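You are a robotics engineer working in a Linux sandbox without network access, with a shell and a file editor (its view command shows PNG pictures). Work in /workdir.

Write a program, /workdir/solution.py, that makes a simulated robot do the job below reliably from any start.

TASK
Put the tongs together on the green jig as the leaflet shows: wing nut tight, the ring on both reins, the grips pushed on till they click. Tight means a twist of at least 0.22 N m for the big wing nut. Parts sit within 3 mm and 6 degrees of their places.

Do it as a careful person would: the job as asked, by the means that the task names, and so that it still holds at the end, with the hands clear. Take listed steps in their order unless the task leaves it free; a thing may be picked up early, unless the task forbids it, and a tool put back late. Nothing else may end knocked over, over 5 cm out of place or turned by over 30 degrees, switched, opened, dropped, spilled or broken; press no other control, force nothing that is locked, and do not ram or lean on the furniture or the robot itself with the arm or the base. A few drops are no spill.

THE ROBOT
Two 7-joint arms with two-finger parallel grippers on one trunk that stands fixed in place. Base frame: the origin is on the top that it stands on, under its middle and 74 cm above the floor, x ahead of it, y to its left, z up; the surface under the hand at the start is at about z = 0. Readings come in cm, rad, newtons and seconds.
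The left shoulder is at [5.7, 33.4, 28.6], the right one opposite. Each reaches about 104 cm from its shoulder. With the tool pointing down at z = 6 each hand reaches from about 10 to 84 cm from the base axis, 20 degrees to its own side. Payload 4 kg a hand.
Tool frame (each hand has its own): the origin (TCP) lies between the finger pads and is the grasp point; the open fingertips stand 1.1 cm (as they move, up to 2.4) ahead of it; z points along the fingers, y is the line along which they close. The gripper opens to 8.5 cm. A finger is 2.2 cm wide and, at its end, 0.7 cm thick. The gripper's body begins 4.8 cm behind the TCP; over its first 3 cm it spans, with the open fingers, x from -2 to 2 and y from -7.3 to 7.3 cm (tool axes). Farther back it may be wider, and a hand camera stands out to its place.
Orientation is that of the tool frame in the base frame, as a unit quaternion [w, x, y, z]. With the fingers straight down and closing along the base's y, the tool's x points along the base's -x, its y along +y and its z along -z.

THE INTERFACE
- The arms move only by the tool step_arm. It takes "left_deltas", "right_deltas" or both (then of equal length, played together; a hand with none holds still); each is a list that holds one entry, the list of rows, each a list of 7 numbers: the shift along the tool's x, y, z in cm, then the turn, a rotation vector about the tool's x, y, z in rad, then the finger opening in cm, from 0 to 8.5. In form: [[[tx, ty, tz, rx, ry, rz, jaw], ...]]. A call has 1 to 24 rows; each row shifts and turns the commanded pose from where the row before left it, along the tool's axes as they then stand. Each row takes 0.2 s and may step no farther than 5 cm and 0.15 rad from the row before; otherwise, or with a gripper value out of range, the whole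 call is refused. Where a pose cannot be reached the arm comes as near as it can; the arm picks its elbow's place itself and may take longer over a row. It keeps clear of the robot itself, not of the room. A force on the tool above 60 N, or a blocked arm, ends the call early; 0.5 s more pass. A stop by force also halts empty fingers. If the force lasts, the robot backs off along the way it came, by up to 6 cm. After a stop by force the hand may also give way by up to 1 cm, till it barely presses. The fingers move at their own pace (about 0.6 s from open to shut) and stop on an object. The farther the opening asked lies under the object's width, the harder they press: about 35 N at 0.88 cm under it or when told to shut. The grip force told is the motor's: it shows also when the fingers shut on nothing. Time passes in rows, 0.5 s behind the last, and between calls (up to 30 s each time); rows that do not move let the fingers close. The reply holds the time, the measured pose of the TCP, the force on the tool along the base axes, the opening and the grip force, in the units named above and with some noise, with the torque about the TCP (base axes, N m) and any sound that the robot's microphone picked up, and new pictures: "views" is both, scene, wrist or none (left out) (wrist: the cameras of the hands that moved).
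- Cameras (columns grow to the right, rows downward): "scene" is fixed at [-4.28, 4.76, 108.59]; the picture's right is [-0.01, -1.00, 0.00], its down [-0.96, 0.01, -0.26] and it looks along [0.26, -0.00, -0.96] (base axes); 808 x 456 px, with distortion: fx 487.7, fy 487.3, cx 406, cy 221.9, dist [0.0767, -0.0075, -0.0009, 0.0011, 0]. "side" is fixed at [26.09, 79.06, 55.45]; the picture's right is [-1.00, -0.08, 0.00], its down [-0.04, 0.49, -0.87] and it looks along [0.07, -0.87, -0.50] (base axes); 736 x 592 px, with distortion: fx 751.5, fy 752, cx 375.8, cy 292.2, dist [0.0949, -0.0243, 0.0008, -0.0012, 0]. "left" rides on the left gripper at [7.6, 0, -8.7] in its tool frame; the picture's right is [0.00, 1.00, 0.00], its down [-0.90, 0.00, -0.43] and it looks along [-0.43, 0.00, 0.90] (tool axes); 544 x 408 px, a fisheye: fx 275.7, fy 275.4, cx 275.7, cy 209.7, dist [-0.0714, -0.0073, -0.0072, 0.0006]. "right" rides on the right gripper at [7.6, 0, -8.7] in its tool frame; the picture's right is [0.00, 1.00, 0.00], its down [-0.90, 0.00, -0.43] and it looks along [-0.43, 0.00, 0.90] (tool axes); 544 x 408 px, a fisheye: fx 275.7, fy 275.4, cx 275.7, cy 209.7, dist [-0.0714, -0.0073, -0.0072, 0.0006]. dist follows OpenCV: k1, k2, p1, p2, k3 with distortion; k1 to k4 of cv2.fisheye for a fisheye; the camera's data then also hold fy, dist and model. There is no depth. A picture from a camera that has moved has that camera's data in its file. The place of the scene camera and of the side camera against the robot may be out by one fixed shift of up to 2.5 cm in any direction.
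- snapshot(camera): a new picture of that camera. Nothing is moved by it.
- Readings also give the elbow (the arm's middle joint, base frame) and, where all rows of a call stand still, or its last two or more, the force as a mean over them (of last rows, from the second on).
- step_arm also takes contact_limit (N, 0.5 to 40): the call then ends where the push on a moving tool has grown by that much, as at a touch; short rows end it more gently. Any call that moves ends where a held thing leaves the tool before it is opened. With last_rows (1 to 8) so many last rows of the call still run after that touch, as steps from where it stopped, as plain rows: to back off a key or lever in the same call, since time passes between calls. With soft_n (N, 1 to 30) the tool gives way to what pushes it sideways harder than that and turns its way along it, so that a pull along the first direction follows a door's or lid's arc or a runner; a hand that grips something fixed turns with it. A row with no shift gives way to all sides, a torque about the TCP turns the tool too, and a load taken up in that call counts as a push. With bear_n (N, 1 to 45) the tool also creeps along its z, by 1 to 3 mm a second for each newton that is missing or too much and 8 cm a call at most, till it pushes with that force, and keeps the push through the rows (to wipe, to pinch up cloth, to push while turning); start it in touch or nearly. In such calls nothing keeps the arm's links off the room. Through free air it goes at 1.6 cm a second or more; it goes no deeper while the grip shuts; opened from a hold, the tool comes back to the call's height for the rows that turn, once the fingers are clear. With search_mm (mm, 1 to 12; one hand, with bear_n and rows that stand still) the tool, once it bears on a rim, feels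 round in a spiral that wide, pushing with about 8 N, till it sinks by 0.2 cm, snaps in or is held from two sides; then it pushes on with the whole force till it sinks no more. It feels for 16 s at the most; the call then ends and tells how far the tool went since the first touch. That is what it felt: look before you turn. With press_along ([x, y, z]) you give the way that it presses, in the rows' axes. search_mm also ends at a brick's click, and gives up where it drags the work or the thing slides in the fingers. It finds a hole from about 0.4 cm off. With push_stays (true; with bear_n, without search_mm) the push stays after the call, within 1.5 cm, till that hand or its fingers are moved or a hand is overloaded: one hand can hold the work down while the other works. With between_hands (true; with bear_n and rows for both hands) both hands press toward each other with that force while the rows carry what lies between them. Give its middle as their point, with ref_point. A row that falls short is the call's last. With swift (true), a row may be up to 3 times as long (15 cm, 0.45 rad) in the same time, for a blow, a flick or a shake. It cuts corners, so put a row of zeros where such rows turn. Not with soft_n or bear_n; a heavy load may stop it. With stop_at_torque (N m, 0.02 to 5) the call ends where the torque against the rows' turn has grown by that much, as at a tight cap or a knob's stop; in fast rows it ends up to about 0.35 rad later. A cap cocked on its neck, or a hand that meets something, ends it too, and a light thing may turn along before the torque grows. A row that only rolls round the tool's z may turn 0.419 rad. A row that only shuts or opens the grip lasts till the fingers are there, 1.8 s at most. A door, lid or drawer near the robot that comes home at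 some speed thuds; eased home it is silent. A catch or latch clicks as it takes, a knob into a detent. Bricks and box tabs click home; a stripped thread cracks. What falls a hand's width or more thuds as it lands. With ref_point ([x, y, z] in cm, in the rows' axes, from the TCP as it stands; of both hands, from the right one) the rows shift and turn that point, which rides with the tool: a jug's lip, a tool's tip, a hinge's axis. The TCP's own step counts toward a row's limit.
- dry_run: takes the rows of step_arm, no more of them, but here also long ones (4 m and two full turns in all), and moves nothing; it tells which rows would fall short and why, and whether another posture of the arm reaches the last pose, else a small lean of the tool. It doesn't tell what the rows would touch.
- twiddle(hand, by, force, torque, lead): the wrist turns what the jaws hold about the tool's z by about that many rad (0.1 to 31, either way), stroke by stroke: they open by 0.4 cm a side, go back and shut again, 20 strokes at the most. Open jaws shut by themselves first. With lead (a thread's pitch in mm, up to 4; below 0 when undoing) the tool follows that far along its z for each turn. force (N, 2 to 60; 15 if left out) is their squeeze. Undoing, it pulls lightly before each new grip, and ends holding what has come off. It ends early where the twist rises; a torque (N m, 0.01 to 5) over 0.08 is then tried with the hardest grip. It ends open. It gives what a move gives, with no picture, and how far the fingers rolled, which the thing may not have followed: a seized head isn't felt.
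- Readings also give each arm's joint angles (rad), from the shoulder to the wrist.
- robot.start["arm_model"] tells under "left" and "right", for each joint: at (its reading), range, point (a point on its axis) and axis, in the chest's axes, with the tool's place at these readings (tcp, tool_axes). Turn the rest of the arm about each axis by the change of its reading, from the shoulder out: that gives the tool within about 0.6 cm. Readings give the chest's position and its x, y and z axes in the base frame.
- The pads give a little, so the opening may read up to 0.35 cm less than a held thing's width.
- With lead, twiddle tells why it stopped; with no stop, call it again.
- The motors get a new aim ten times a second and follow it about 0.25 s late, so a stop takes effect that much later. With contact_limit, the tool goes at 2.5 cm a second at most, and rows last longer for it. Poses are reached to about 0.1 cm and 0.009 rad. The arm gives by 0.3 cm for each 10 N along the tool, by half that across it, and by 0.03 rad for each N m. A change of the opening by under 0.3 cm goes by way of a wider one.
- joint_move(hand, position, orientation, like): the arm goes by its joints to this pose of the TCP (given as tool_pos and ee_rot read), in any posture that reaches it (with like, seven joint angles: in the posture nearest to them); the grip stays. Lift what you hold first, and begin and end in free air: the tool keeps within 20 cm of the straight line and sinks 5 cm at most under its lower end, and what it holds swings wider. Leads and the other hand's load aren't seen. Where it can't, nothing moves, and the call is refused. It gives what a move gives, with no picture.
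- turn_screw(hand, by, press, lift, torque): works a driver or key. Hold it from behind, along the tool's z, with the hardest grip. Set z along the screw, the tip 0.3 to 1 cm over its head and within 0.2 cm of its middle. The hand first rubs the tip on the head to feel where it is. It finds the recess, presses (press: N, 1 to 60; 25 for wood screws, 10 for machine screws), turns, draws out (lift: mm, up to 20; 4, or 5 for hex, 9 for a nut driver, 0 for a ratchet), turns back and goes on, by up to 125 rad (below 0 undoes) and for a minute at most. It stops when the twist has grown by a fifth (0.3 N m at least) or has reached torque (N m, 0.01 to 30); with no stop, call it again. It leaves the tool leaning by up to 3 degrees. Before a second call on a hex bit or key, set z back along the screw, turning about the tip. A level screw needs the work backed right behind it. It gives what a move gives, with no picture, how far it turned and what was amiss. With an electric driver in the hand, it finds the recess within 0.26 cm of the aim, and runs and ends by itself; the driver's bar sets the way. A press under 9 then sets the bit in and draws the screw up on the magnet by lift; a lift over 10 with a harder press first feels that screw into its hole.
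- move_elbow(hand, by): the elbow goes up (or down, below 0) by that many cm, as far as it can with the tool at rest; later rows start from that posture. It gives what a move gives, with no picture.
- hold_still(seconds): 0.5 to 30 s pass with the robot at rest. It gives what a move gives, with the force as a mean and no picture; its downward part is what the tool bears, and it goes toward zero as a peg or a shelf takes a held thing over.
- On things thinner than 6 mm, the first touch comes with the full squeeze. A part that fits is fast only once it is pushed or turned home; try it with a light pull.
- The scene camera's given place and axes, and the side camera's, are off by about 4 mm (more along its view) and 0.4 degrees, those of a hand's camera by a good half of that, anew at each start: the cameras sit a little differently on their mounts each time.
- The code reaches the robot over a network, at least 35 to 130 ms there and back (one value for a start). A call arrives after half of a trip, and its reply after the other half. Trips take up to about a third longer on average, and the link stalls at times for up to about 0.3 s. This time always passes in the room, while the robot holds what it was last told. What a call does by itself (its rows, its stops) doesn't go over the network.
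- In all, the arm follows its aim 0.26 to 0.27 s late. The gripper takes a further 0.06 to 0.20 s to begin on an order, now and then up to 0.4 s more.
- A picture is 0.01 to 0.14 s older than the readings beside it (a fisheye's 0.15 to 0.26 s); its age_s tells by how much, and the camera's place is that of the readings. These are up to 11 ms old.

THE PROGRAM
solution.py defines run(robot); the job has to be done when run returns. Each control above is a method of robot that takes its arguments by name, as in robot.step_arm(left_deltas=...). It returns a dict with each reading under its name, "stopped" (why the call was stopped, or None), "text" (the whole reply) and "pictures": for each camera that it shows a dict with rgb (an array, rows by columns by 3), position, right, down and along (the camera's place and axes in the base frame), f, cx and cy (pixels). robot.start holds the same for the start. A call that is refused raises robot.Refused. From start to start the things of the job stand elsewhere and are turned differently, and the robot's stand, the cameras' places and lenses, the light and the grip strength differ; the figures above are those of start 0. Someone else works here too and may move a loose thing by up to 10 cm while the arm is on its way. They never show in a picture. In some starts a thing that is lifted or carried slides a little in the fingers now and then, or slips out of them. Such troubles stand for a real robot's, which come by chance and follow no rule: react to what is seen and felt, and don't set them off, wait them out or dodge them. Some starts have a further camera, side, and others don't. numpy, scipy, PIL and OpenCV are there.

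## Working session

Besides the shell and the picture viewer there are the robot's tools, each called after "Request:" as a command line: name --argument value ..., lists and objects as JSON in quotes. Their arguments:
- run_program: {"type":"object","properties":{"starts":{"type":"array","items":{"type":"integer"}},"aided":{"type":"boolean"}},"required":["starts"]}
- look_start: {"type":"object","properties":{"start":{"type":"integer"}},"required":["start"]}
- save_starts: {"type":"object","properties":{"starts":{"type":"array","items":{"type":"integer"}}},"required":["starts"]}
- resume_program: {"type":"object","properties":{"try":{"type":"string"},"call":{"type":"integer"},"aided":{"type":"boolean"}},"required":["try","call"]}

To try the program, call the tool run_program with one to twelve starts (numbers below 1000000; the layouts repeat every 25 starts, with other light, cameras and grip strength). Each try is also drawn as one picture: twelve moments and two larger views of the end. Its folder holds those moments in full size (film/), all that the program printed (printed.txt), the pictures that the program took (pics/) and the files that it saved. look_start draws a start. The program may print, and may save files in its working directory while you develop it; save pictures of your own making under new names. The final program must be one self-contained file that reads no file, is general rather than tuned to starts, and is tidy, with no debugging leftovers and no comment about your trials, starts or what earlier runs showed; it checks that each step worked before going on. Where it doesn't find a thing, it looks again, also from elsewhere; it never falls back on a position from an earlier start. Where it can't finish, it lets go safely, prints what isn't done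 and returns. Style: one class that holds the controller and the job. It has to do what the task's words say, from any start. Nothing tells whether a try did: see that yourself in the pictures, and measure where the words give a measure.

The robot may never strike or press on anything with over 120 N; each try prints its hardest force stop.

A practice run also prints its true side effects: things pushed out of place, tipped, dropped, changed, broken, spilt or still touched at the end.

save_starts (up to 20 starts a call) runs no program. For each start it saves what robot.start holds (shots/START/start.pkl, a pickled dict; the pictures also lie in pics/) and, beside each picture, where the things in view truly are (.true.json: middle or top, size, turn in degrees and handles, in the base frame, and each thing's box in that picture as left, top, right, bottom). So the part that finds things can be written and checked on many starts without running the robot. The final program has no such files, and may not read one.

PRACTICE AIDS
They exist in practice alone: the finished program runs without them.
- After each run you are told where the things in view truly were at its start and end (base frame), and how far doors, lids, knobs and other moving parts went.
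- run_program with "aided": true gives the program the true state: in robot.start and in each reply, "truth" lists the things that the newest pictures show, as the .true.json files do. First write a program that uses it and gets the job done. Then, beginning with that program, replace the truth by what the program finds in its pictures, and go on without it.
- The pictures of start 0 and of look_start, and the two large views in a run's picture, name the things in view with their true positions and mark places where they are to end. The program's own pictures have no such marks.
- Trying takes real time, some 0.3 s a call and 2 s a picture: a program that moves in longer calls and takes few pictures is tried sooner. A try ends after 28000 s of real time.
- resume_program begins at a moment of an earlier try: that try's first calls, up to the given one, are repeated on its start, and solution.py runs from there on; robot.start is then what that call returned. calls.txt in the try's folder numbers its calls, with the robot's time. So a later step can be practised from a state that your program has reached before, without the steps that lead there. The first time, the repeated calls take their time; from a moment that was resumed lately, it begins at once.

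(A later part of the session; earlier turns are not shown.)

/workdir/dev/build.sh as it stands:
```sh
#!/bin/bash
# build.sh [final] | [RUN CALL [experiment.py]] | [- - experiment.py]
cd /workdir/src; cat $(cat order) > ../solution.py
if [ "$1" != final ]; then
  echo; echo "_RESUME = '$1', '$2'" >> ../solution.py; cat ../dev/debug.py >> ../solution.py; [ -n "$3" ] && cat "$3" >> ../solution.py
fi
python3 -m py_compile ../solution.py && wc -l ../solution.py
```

```bash
cd /workdir; dev/build.sh final; awk 'length>120' solution.py; python3 -m pyflakes solution.py 2>&1 | head; grep -nE "truth|open\(|pickle|_log|import os|TODO|layout|start [0-9]" solution.py; md5sum solution.py; cp solution.py dev/solution_060.py; rm -rf dev/src_060; cp -r src dev/src_060; diff dev/solution_053.py solution.py | grep '^>' | cut -c3-
```

```text
1454 ../solution.py
python3.13: No module named pyflakes
5aa0957b222406146fe8cb948dcbbc8d  solution.py
                     spacing=1.0, yaws=(-PI / 4, PI / 4), cell=0.6),
WALL = shape([(box(-120, 120, 0, 20, 0, 120), None)], spacing=50)
# Corners of the worktop, for a robot at the table's long side and for one at its end.
WIDE_WORKTOP, LONG_WORKTOP = np.array([(2.0, -70), (76, 57)]), np.array([(2.0, -42), (112, 42)])
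# How far the wrist is from the shoulder at ease, at most in a plan, and at the very most.
EASY_REACH, PLANNED_REACH, FULL_REACH = 36.0, 71.5, 72.8
        self.facing = 0.0
        self.fence((1, -1))
    def fence(self, signs):
        """Reckon with a wall right beside the arms on these sides (1 is left, -1 is right), or else with one ahead."""
        self.worktop = LONG_WORKTOP if signs else WIDE_WORKTOP
        far, left = self.worktop[1]
        walls = [level((0, left * sign, 0), PI * (sign < 0)) for sign in signs] or [level((far, 0, 0), -PI / 2)]
        self.walls = [(WALL, frame, 2.0) for frame in walls]
        for arm in self.arms.values():
            arm.walled, arm.postures = arm.sign in signs, {}
            arm.parking = level(np.multiply((33, 28, 38) if arm.walled else (35, 43, 30), (1, arm.sign, 1)), PI) @ FLIP

    def elbow_room(self, arm, joints):
        """How much farther the elbow and the wrist may go toward the wall beside the arm."""
        return 34.5 - (arm.sign * self.linkage(arm, joints)[1][3:, 1]).max() if arm.walled else np.inf

            usual = -0.05 if arm.walled else 0.25
            for extra in (0, -0.25, 0.25, -0.5, 0.5) if 25 < reach < FULL_REACH else ():
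                joints = self.solve(arm, frame, usual + extra) if abs(extra) < best.cost else None
                if joints is not None and self.elbow_room(arm, joints) > 0:
                    cost = abs(extra) + 6 * np.maximum((0.5, 0.2, 0.4, 0.2, 0.4, 0.3, 0.5) - slack, 0).sum()
            arm.postures[key] = Record(joints=best.joints, cost=best.cost + max(reach - 62, 0) / 5 + 2 * arm.walled)
        things += [(TRUNK, np.eye(4), 0.7), *self.walls] + [(each.base, np.eye(4), 1.5) for each in self.arms.values()]
            gaps = [min(lowest(*mover) - SAFE_HEIGHT + 3.4, clearance(*mover, things)) for mover in movers]
            return min(*gaps, self.elbow_room(arm, joints) + 1.5)
                   for joints in np.linspace(start, end, int(np.abs(end - start).max() / 0.1) + 3)[1:])
    @staticmethod
    def waypoints(arm, frame):
        """Stops by which to come to a pose or to leave it: none, one above it, or one at an easier reach."""
        outward = (frame[:3, 3] - arm.shoulder) * (1, 1, 0)
        easier = pose(outward * (EASY_REACH / norm(outward) - 1) / 2) @ frame
        return [[], [raised(frame, 6)], [raised(frame, 12)], [raised(easier, 4)]]

        choices = product(self.waypoints(arm, arm.aim), ([], [hub]), self.waypoints(arm, frame))
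        routes = sorted(([*chain(*stops), frame] for stops in choices), key=len)
        free = islice((route for route in routes if self.way_is_free(arm, route)), 5)
        if arm.aim is not frame and not any(all(self.swing(arm, stop) for stop in route) for route in free):
            raise RuntimeError(f"the {arm.side} hand has no free way")
    def snapshot(self):
        return self.develop("scene", self.robot.snapshot(camera="scene")["pictures"]["scene"])

        return self.snapshot()
        (near, right), (far, left) = self.worktop
        spots = np.mgrid[near + 2:far - 14:1.5, right + 2:left - 2:1.5, 0:1].reshape(3, -1).T
        low = np.maximum(np.subtract(centre[:2], reach), self.worktop[0])
        size = np.ceil((np.minimum(np.add(centre[:2], reach), self.worktop[1]) - low) / cell).astype(int)
        attitudes = [pose((0, 0, PARTS[name].rests)) if name in PARTS else level((0, 0, 0), self.facing)]
        for arm in self.arms.values():
            self.park(arm)
            yield self.look(arm)
        for (x, y, z, yaw), arm in product(((38, 18, 30, PI), (22, 14, 30, PI), (52, 14, 34, 0)), self.arms.values()):
            self.travel(arm, level((x, y * arm.sign, z), yaw) @ FLIP)
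            yield self.look(arm)
        far = all(norm(point - arm.shoulder) > PLANNED_REACH for arm in self.arms.values() if not arm.walled)
        tilts = np.array((0, -30, 30, 45, 60) if far else (0, -30, 30)) * DEGREE
        for arm, yaw, tilt in product(self.arms.values(), np.arange(8) * PI / 4, tilts):
                options.append((cost + 5 * blind + 8 * alike, arm, tool))
        tops, cost = [self.overhead(out @ tool) for tool in tools], 0
        stations = [*product(openings, tools), *product(openings[:1], tops)]
        cost += 0.2 * max(-arm.sign * tops[0][1, 3] - 25, 0)
        for tool in tools + tops:
            if cost == np.inf or norm(moved(tool, arm.wrist) - arm.shoulder) > PLANNED_REACH:
                return np.inf
            cost += self.posture(arm, tool).cost / len(tools + tops)
        spots = [spot for spot in product(range(22, 71, 6), range(-45, 46, 6))
                 if (np.abs(spot) < self.worktop[1] - (22, 10)).all()
                 and all(norm(spot - arm.shoulder[:2]) > 28 for arm in self.arms.values())]
    def take_bearings(self):
        """See where the wall is: the jig stands square on the table, with its y axis toward the wall."""
        self.find("jig", [self.snapshot(), *map(self.look, self.arms.values())])
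        along, across = self.places["jig"][:2, 0].round()
        self.facing = np.arctan2(across, along)
        self.fence([along] if along else [])

            for step in (self.take_bearings, self.survey):
                self.attempt(step, tries=3)
```

Request:
run_program --starts '[200,201,202,203,204,205,206,207,208,209,210,218]' --aided false

```text
start 200: the program ran to its end; ended at 817 s after 312 calls; force stops 0; side effects: none; picture: runs/060_start200/film.png
truly, at the start (base frame, cm): pivot bolt middle [21.8, 18.9, 2.2], turned 43.0 degrees; grooved tong half middle [22.2, -5.2, 2.6], turned -137.0 degrees; brass washer middle [37.5, 28.8, 2.3], turned -124.0 degrees; grooved tong half middle [27.8, -5.2, 2.6], turned 106.0 degrees; steel washer middle [34.2, 23.8, 2.3], turned -124.0 degrees; rein ring middle [45.3, -10.0, 1.0], turned 1.0 degrees; big wing nut middle [12.7, 2.2, 1.1], turned 168.0 degrees; wooden grip middle [34.7, -40.9, 1.1], turned -112.0 degrees; wooden grip middle [52.6, -37.4, 1.1], turned -122.0 degrees; peg board middle [35.9, 26.3, 1.4], turned -124.0 degrees; leaflet middle [61.1, -8.6, 13.3], turned -88.0 degrees; tong rest middle [25.0, -3.5, 1.1], turned -90.0 degrees
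truly, at the end (base frame, cm): pivot bolt middle [39.5, 4.0, 5.5], turned -4.0 degrees; grooved tong half middle [38.9, -4.2, 5.1], turned -45.0 degrees; brass washer middle [39.6, 4.0, 5.0], turned -124.0 degrees; grooved tong half middle [40.1, -4.2, 5.1], turned 136.0 degrees; steel washer middle [39.5, 4.0, 6.2], turned -134.0 degrees; rein ring middle [39.5, -13.1, 4.9], turned 90.0 degrees; big wing nut middle [39.5, 4.0, 7.4], turned -124.0 degrees; wooden grip middle [37.1, -20.1, 5.1], turned -162.0 degrees; wooden grip middle [41.8, -20.1, 5.1], turned -176.0 degrees; peg board middle [35.9, 26.3, 1.4], turned -124.0 degrees
The wing nut is tight at 0.49 N m.
The tongs are put together.

start 201: the program ran to its end; ended at 797 s after 314 calls; force stops 0; side effects: none; picture: runs/060_start201/film.png
truly, at the start (base frame, cm): pivot bolt middle [40.5, 17.0, 2.2], turned 108.0 degrees; grooved tong half middle [18.6, -9.3, 2.6], turned -119.0 degrees; brass washer middle [36.8, 31.2, 2.3], turned -112.0 degrees; grooved tong half middle [23.9, -7.6, 2.6], turned 124.0 degrees; steel washer middle [34.5, 25.6, 2.3], turned -112.0 degrees; rein ring middle [49.2, 9.3, 1.0], turned -179.0 degrees; big wing nut middle [36.5, -20.7, 1.1], turned 66.0 degrees; wooden grip middle [27.4, -47.6, 1.1], turned -78.0 degrees; wooden grip middle [39.6, -38.2, 1.1], turned -103.0 degrees; peg board middle [35.6, 28.4, 1.4], turned -112.0 degrees; tong rest middle [20.8, -6.9, 1.1], turned -72.0 degrees; leaflet middle [67.2, -13.1, 13.3], turned -93.0 degrees
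truly, at the end (base frame, cm): pivot bolt middle [39.5, -1.0, 5.5], turned 86.0 degrees; grooved tong half middle [38.9, -9.2, 5.1], turned -45.0 degrees; brass washer middle [39.5, -1.0, 5.0], turned -111.0 degrees; grooved tong half middle [40.1, -9.2, 5.1], turned 135.0 degrees; steel washer middle [39.4, -1.0, 6.2], turned -113.0 degrees; rein ring middle [39.4, -18.1, 4.9], turned -90.0 degrees; big wing nut middle [39.5, -1.0, 7.4], turned 56.0 degrees; wooden grip middle [37.1, -25.1, 5.1], turned -3.0 degrees; wooden grip middle [41.8, -25.1, 5.1], turned -178.0 degrees; peg board middle [35.7, 28.4, 1.4], turned -112.0 degrees
The wing nut is tight at 0.52 N m.
The tongs are put together.

start 202: the program ran to its end; ended at 777 s after 299 calls; force stops 0; side effects: none; picture: runs/060_start202/film.png
truly, at the start (base frame, cm): pivot bolt middle [37.2, 20.5, 2.2], turned 15.0 degrees; grooved tong half middle [16.8, 6.5, 2.6], turned -155.0 degrees; brass washer middle [35.1, 33.2, 2.3], turned -116.0 degrees; grooved tong half middle [22.1, 4.7, 2.6], turned 87.0 degrees; steel washer middle [32.5, 27.8, 2.3], turned -116.0 degrees; rein ring middle [37.7, 13.6, 1.0], turned -170.0 degrees; big wing nut middle [34.9, -22.1, 1.1], turned -93.0 degrees; wooden grip middle [17.1, -38.4, 1.1], turned -60.0 degrees; wooden grip middle [40.1, -34.1, 1.1], turned -76.0 degrees; leaflet middle [62.0, -1.2, 13.3], turned -98.0 degrees; peg board middle [33.8, 30.5, 1.4], turned -116.0 degrees; tong rest middle [20.0, 7.1, 1.1], turned -109.0 degrees
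truly, at the end (base frame, cm): pivot bolt middle [34.5, 4.0, 5.5], turned -4.0 degrees; grooved tong half middle [33.9, -4.1, 5.1], turned -43.0 degrees; brass washer middle [34.5, 4.0, 5.0], turned -115.0 degrees; grooved tong half middle [35.1, -4.1, 5.1], turned 137.0 degrees; steel washer middle [34.5, 4.0, 6.2], turned -119.0 degrees; rein ring middle [34.5, -13.1, 4.9], turned -90.0 degrees; big wing nut middle [34.5, 4.0, 7.4], turned 135.0 degrees; wooden grip middle [36.9, -20.0, 5.1], turned -131.0 degrees; wooden grip middle [32.2, -20.0, 5.1], turned -131.0 degrees; peg board middle [33.8, 30.5, 1.4], turned -116.0 degrees
The wing nut is tight at 0.51 N m.
The tongs are put together.

start 203: the program ran to its end; ended at 850 s after 316 calls; force stops 0; side effects: none; picture: runs/060_start203/film.png
truly, at the start (base frame, cm): pivot bolt middle [43.5, -6.7, 2.2], turned -135.0 degrees; grooved tong half middle [16.3, -5.3, 2.6], turned -115.0 degrees; brass washer middle [24.8, 26.4, 2.3], turned -56.0 degrees; grooved tong half middle [21.5, -3.2, 2.6], turned 128.0 degrees; steel washer middle [28.2, 21.4, 2.3], turned -56.0 degrees; rein ring middle [30.8, 34.8, 1.0], turned -91.0 degrees; big wing nut middle [35.5, -16.3, 1.1], turned 53.0 degrees; wooden grip middle [28.6, -37.9, 1.1], turned -118.0 degrees; wooden grip middle [28.4, -25.8, 1.1], turned -88.0 degrees; leaflet middle [56.5, -1.7, 13.3], turned -90.0 degrees; peg board middle [26.5, 23.9, 1.4], turned -56.0 degrees; tong rest middle [18.3, -2.8, 1.1], turned -68.0 degrees
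truly, at the end (base frame, cm): pivot bolt middle [34.5, 9.0, 5.5], turned -94.0 degrees; grooved tong half middle [33.9, 0.8, 5.1], turned -45.0 degrees; brass washer middle [34.5, 9.0, 5.0], turned -46.0 degrees; grooved tong half middle [35.0, 0.8, 5.1], turned 134.0 degrees; steel washer middle [34.5, 9.1, 6.2], turned -59.0 degrees; rein ring middle [34.5, -8.1, 4.9], turned -90.0 degrees; big wing nut middle [34.5, 9.0, 7.4], turned -21.0 degrees; wooden grip middle [32.1, -15.1, 5.1], turned -50.0 degrees; wooden grip middle [36.7, -15.1, 5.1], turned -16.0 degrees; peg board middle [26.5, 23.9, 1.4], turned -56.0 degrees
The wing nut is tight at 0.53 N m.
The tongs are put together.

start 204: the program ran to its end; ended at 825 s after 320 calls; force stops 0; side effects: none; picture: runs/060_start204/film.png
truly, at the start (base frame, cm): pivot bolt middle [25.7, 31.7, 2.2], turned -155.0 degrees; grooved tong half middle [19.0, -12.8, 2.6], turned -128.0 degrees; brass washer middle [34.5, 21.5, 2.3], turned -120.0 degrees; grooved tong half middle [24.5, -11.9, 2.6], turned 115.0 degrees; steel washer middle [31.5, 16.3, 2.3], turned -120.0 degrees; rein ring middle [16.6, 12.8, 1.0], turned 109.0 degrees; big wing nut middle [34.3, -27.4, 1.1], turned -148.0 degrees; wooden grip middle [20.2, -46.0, 1.1], turned -115.0 degrees; wooden grip middle [36.8, -46.5, 1.1], turned -96.0 degrees; leaflet middle [62.3, -8.5, 13.3], turned -105.0 degrees; peg board middle [33.0, 18.9, 1.4], turned -120.0 degrees; tong rest middle [21.5, -10.7, 1.1], turned -81.0 degrees
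truly, at the end (base frame, cm): pivot bolt middle [34.5, -1.0, 5.5], turned 176.0 degrees; grooved tong half middle [33.9, -9.1, 5.1], turned -46.0 degrees; brass washer middle [34.5, -1.0, 5.0], turned -120.0 degrees; grooved tong half middle [35.1, -9.1, 5.1], turned 134.0 degrees; steel washer middle [34.5, -1.0, 6.2], turned -146.0 degrees; rein ring middle [34.5, -18.1, 4.9], turned 90.0 degrees; big wing nut middle [34.5, -1.0, 7.4], turned -120.0 degrees; wooden grip middle [36.7, -25.1, 5.1], turned -13.0 degrees; wooden grip middle [32.1, -25.0, 5.1], turned -37.0 degrees; peg board middle [33.0, 18.9, 1.4], turned -120.0 degrees
The wing nut is tight at 0.46 N m.
Trying again: the first grip is no longer where it was.
The tongs are put together.

start 205: the program ran to its end; ended at 767 s after 295 calls; force stops 0; side effects: none; picture: runs/060_start205/film.png
truly, at the start (base frame, cm): pivot bolt middle [18.5, 37.5, 2.2], turned -172.0 degrees; grooved tong half middle [22.0, -2.2, 2.6], turned -114.0 degrees; brass washer middle [39.7, 46.4, 2.3], turned -76.0 degrees; grooved tong half middle [27.1, -0.1, 2.6], turned 128.0 degrees; steel washer middle [41.2, 40.6, 2.3], turned -76.0 degrees; rein ring middle [35.0, 27.4, 1.0], turned -53.0 degrees; big wing nut middle [36.3, -39.2, 1.1], turned 164.0 degrees; wooden grip middle [34.2, -26.2, 1.1], turned -98.0 degrees; wooden grip middle [43.3, -22.9, 1.1], turned -95.0 degrees; peg board middle [40.4, 43.5, 1.4], turned -76.0 degrees; tong rest middle [23.9, 0.4, 1.1], turned -67.0 degrees; leaflet middle [64.0, 16.2, 13.3], turned -99.0 degrees
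truly, at the end (base frame, cm): pivot bolt middle [39.5, 14.0, 5.5], turned 176.0 degrees; grooved tong half middle [38.9, 5.8, 5.1], turned -44.0 degrees; brass washer middle [39.5, 14.0, 5.0], turned -90.0 degrees; grooved tong half middle [40.1, 5.8, 5.1], turned 136.0 degrees; steel washer middle [39.4, 14.0, 6.2], turned -78.0 degrees; rein ring middle [39.5, -3.0, 4.9], turned -90.0 degrees; big wing nut middle [39.5, 14.0, 7.4], turned -123.0 degrees; wooden grip middle [37.1, -10.1, 5.1], turned -7.0 degrees; wooden grip middle [41.8, -10.1, 5.1], turned -176.0 degrees; peg board middle [40.4, 43.6, 1.4], turned -76.0 degrees; leaflet middle [64.0, 16.2, 13.3], turned -99.0 degrees
The wing nut is tight at 0.53 N m.
Trying again: the first grip is no longer where it was.
The tongs are put together.

start 206: the program ran to its end; ended at 734 s after 293 calls; force stops 0; side effects: none; picture: runs/060_start206/film.png
truly, at the start (base frame, cm): pivot bolt middle [42.3, 27.1, 2.2], turned -7.0 degrees; grooved tong half middle [19.7, -11.9, 2.6], turned -149.0 degrees; brass washer middle [23.5, 22.0, 2.3], turned -85.0 degrees; grooved tong half middle [25.2, -12.4, 2.6], turned 89.0 degrees; steel washer middle [24.1, 16.0, 2.3], turned -85.0 degrees; rein ring middle [39.0, 32.0, 1.0], turned -70.0 degrees; big wing nut middle [43.4, -0.1, 1.1], turned -17.0 degrees; wooden grip middle [25.8, -35.6, 1.1], turned -60.0 degrees; wooden grip middle [47.9, -31.8, 1.1], turned -93.0 degrees; leaflet middle [61.9, -7.8, 13.3], turned -92.0 degrees; peg board middle [23.8, 19.0, 1.4], turned -85.0 degrees; tong rest middle [22.6, -10.5, 1.1], turned -94.0 degrees
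truly, at the end (base frame, cm): pivot bolt middle [34.5, 4.0, 5.5], turned -4.0 degrees; grooved tong half middle [33.9, -4.2, 5.1], turned -45.0 degrees; brass washer middle [34.5, 4.0, 5.0], turned -90.0 degrees; grooved tong half middle [35.1, -4.2, 5.1], turned 135.0 degrees; steel washer middle [34.4, 4.0, 6.2], turned -90.0 degrees; rein ring middle [34.4, -13.1, 4.9], turned -90.0 degrees; big wing nut middle [34.5, 4.0, 7.4], turned -65.0 degrees; wooden grip middle [36.8, -20.1, 5.1], turned -4.0 degrees; wooden grip middle [32.1, -20.1, 5.1], turned -176.0 degrees; peg board middle [23.8, 19.0, 1.4], turned -85.0 degrees; tong rest middle [22.6, -10.5, 1.1], turned -94.0 degrees
The wing nut is tight at 0.55 N m.
The tongs are put together.

start 207: the program ran to its end; ended at 824 s after 316 calls; force stops 0; side effects: none; picture: runs/060_start207/film.png
truly, at the start (base frame, cm): pivot bolt middle [24.5, 26.3, 2.2], turned 164.0 degrees; grooved tong half middle [15.5, -5.3, 2.6], turned -131.0 degrees; brass washer middle [45.3, 20.2, 2.3], turned -109.0 degrees; grooved tong half middle [21.0, -4.8, 2.6], turned 111.0 degrees; steel washer middle [43.3, 14.5, 2.3], turned -109.0 degrees; rein ring middle [25.6, 15.3, 1.0], turned 47.0 degrees; big wing nut middle [25.1, -34.5, 1.1], turned 82.0 degrees; wooden grip middle [17.2, -45.1, 1.1], turned -55.0 degrees; wooden grip middle [35.8, -37.9, 1.1], turned -58.0 degrees; leaflet middle [50.2, -12.2, 13.3], turned -90.0 degrees; peg board middle [44.3, 17.4, 1.4], turned -109.0 degrees
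truly, at the end (base frame, cm): pivot bolt middle [34.5, -1.0, 5.5], turned 176.0 degrees; grooved tong half middle [33.9, -9.2, 5.1], turned -46.0 degrees; brass washer middle [34.5, -1.0, 5.0], turned -46.0 degrees; grooved tong half middle [35.1, -9.2, 5.1], turned 132.0 degrees; steel washer middle [34.5, -1.0, 6.2], turned -108.0 degrees; rein ring middle [34.6, -18.1, 4.9], turned 90.0 degrees; big wing nut middle [34.5, -1.0, 7.4], turned -32.0 degrees; wooden grip middle [32.2, -25.1, 5.1], turned -8.0 degrees; wooden grip middle [36.8, -25.1, 5.1], turned -6.0 degrees; peg board middle [44.3, 17.4, 1.4], turned -109.0 degrees; leaflet middle [50.2, -12.2, 13.3], turned -90.0 degrees
The wing nut is tight at 0.56 N m.
The tongs are put together.

start 208: the program ran to its end; ended at 783 s after 295 calls; force stops 0; side effects: none; picture: runs/060_start208/film.png
truly, at the start (base frame, cm): pivot bolt middle [40.8, -0.7, 2.2], turned 75.0 degrees; grooved tong half middle [14.1, 6.2, 2.6], turned -136.0 degrees; brass washer middle [30.3, 25.8, 2.3], turned -63.0 degrees; grooved tong half middle [19.7, 6.4, 2.6], turned 107.0 degrees; steel washer middle [33.1, 20.5, 2.3], turned -63.0 degrees; rein ring middle [21.6, 26.4, 1.0], turned 80.0 degrees; big wing nut middle [35.1, -53.5, 1.1], turned -171.0 degrees; wooden grip middle [27.6, -35.7, 1.1], turned -104.0 degrees; wooden grip middle [38.0, -36.1, 1.1], turned -100.0 degrees; leaflet middle [63.0, 1.4, 13.3], turned -98.0 degrees; peg board middle [31.7, 23.1, 1.4], turned -63.0 degrees; tong rest middle [16.9, 8.0, 1.1], turned -89.0 degrees
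truly, at the end (base frame, cm): pivot bolt middle [34.5, 4.0, 5.5], turned 86.0 degrees; grooved tong half middle [33.9, -4.1, 5.1], turned -45.0 degrees; brass washer middle [34.5, 4.0, 5.0], turned -29.0 degrees; grooved tong half middle [35.1, -4.1, 5.1], turned 135.0 degrees; steel washer middle [34.4, 4.0, 6.2], turned -61.0 degrees; rein ring middle [34.5, -13.1, 4.9], turned 90.0 degrees; big wing nut middle [34.5, 4.0, 7.4], turned 147.0 degrees; wooden grip middle [36.9, -20.0, 5.1], turned -4.0 degrees; wooden grip middle [32.1, -20.1, 5.1], turned -6.0 degrees; peg board middle [31.7, 23.1, 1.4], turned -63.0 degrees
The wing nut is tight at 0.48 N m.
The tongs are put together.

start 209: the program ran to its end; ended at 769 s after 294 calls; force stops 0; side effects: none; picture: runs/060_start209/film.png
truly, at the start (base frame, cm): pivot bolt middle [44.7, 6.8, 2.2], turned 1.0 degrees; grooved tong half middle [12.9, 1.7, 2.6], turned -128.0 degrees; brass washer middle [37.4, 33.1, 2.3], turned -58.0 degrees; grooved tong half middle [18.4, 2.5, 2.6], turned 114.0 degrees; steel washer middle [40.6, 28.0, 2.3], turned -58.0 degrees; rein ring middle [28.7, 17.4, 1.0], turned -33.0 degrees; big wing nut middle [44.2, -11.9, 1.1], turned 45.0 degrees; wooden grip middle [24.3, -36.6, 1.1], turned -120.0 degrees; wooden grip middle [38.2, -29.2, 1.1], turned -82.0 degrees; peg board middle [39.0, 30.5, 1.4], turned -58.0 degrees; leaflet middle [60.9, -1.3, 13.3], turned -88.0 degrees
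truly, at the end (base frame, cm): pivot bolt middle [34.5, 4.0, 5.5], turned -4.0 degrees; grooved tong half middle [33.9, -4.2, 5.1], turned -45.0 degrees; brass washer middle [34.5, 4.0, 5.0], turned -57.0 degrees; grooved tong half middle [35.1, -4.2, 5.1], turned 133.0 degrees; steel washer middle [34.4, 4.0, 6.2], turned -56.0 degrees; rein ring middle [34.5, -13.1, 4.9], turned -90.0 degrees; big wing nut middle [34.5, 4.0, 7.4], turned -2.0 degrees; wooden grip middle [36.8, -20.1, 5.1], turned -16.0 degrees; wooden grip middle [32.1, -20.1, 5.1], turned -3.0 degrees; peg board middle [39.0, 30.5, 1.4], turned -58.0 degrees
The wing nut is tight at 0.55 N m.
The tongs are put together.

start 210: the program ran to its end; ended at 763 s after 292 calls; force stops 0; side effects: none; picture: runs/060_start210/film.png
truly, at the start (base frame, cm): pivot bolt middle [52.9, 30.9, 2.2], turned 120.0 degrees; grooved tong half middle [24.2, 1.9, 2.6], turned -143.0 degrees; brass washer middle [42.6, 28.1, 2.3], turned -117.0 degrees; grooved tong half middle [29.7, 1.3, 2.6], turned 99.0 degrees; steel washer middle [39.9, 22.8, 2.3], turned -117.0 degrees; rein ring middle [32.4, 24.1, 1.0], turned 161.0 degrees; big wing nut middle [20.9, -21.6, 1.1], turned -109.0 degrees; wooden grip middle [32.7, -23.4, 1.1], turned -102.0 degrees; wooden grip middle [45.3, -28.8, 1.1], turned -122.0 degrees; peg board middle [41.3, 25.4, 1.4], turned -117.0 degrees; leaflet middle [68.2, 6.5, 13.3], turned -97.0 degrees; tong rest middle [27.1, 3.3, 1.1], turned -96.0 degrees
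truly, at the end (base frame, cm): pivot bolt middle [39.5, 9.0, 5.5], turned 86.0 degrees; grooved tong half middle [38.9, 0.8, 5.1], turned -44.0 degrees; brass washer middle [39.5, 9.0, 5.0], turned -117.0 degrees; grooved tong half middle [40.1, 0.8, 5.1], turned 136.0 degrees; steel washer middle [39.5, 9.0, 6.2], turned -120.0 degrees; rein ring middle [39.5, -8.2, 4.9], turned 90.0 degrees; big wing nut middle [39.5, 9.0, 7.4], turned -58.0 degrees; wooden grip middle [41.8, -15.1, 5.1], turned -15.0 degrees; wooden grip middle [37.1, -15.1, 5.1], turned -4.0 degrees; peg board middle [41.3, 25.4, 1.4], turned -117.0 degrees
The wing nut is tight at 0.48 N m.
The tongs are put together.

start 218: the program ran to its end; ended at 924 s after 343 calls; force stops 0; side effects: none; picture: runs/060_start218/film.png
truly, at the start (base frame, cm): pivot bolt middle [45.8, 5.5, 2.2], turned 5.0 degrees; grooved tong half middle [59.4, -21.4, 2.6], turned -21.0 degrees; brass washer middle [21.3, -5.0, 2.3], turned -24.0 degrees; grooved tong half middle [56.9, -16.4, 2.6], turned -138.0 degrees; steel washer middle [26.8, -7.5, 2.3], turned -24.0 degrees; rein ring middle [16.7, 9.6, 1.0], turned -113.0 degrees; big wing nut middle [64.3, 7.6, 1.1], turned -105.0 degrees; wooden grip middle [92.9, -14.7, 1.1], turned -28.0 degrees; wooden grip middle [82.6, 4.4, 1.1], turned -11.0 degrees; leaflet middle [51.7, 26.3, 13.3], turned 1.0 degrees; peg board middle [24.0, -6.3, 1.4], turned -24.0 degrees; tong rest middle [56.7, -19.6, 1.1], turned 26.0 degrees
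truly, at the end (base frame, cm): pivot bolt middle [46.0, -0.5, 5.5], turned -4.0 degrees; grooved tong half middle [54.1, -1.1, 5.1], turned 46.0 degrees; brass washer middle [46.0, -0.5, 5.0], turned -30.0 degrees; grooved tong half middle [54.1, 0.1, 5.1], turned -135.0 degrees; steel washer middle [46.0, -0.5, 6.2], turned -24.0 degrees; rein ring middle [63.0, -0.6, 4.9], turned 180.0 degrees; big wing nut middle [46.0, -0.5, 7.4], turned -124.0 degrees; wooden grip middle [70.1, -2.9, 5.1], turned 84.0 degrees; wooden grip middle [70.1, 1.8, 5.1], turned -62.0 degrees; leaflet middle [51.7, 26.3, 13.3], turned 1.0 degrees; tong rest middle [56.7, -19.6, 1.1], turned 26.0 degrees
The wing nut is tight at 0.57 N m.
Trying again: the first grip is no longer where it was.
Trying again: the first grip has left the fingers.
The tongs are put together.
```

```bash
cd /workdir; md5sum solution.py dev/solution_060.py; wc -l solution.py; ls; ls -d */ | head -30; ls tries 2>/dev/null | tail -5
```

```text
5aa0957b222406146fe8cb948dcbbc8d  solution.py
5aa0957b222406146fe8cb948dcbbc8d  dev/solution_060.py
1454 solution.py
__pycache__
dev
pics
runs
shots
solution.py
src
start0
__pycache__/
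dev/
pics/
runs/
shots/
src/
start0/
```

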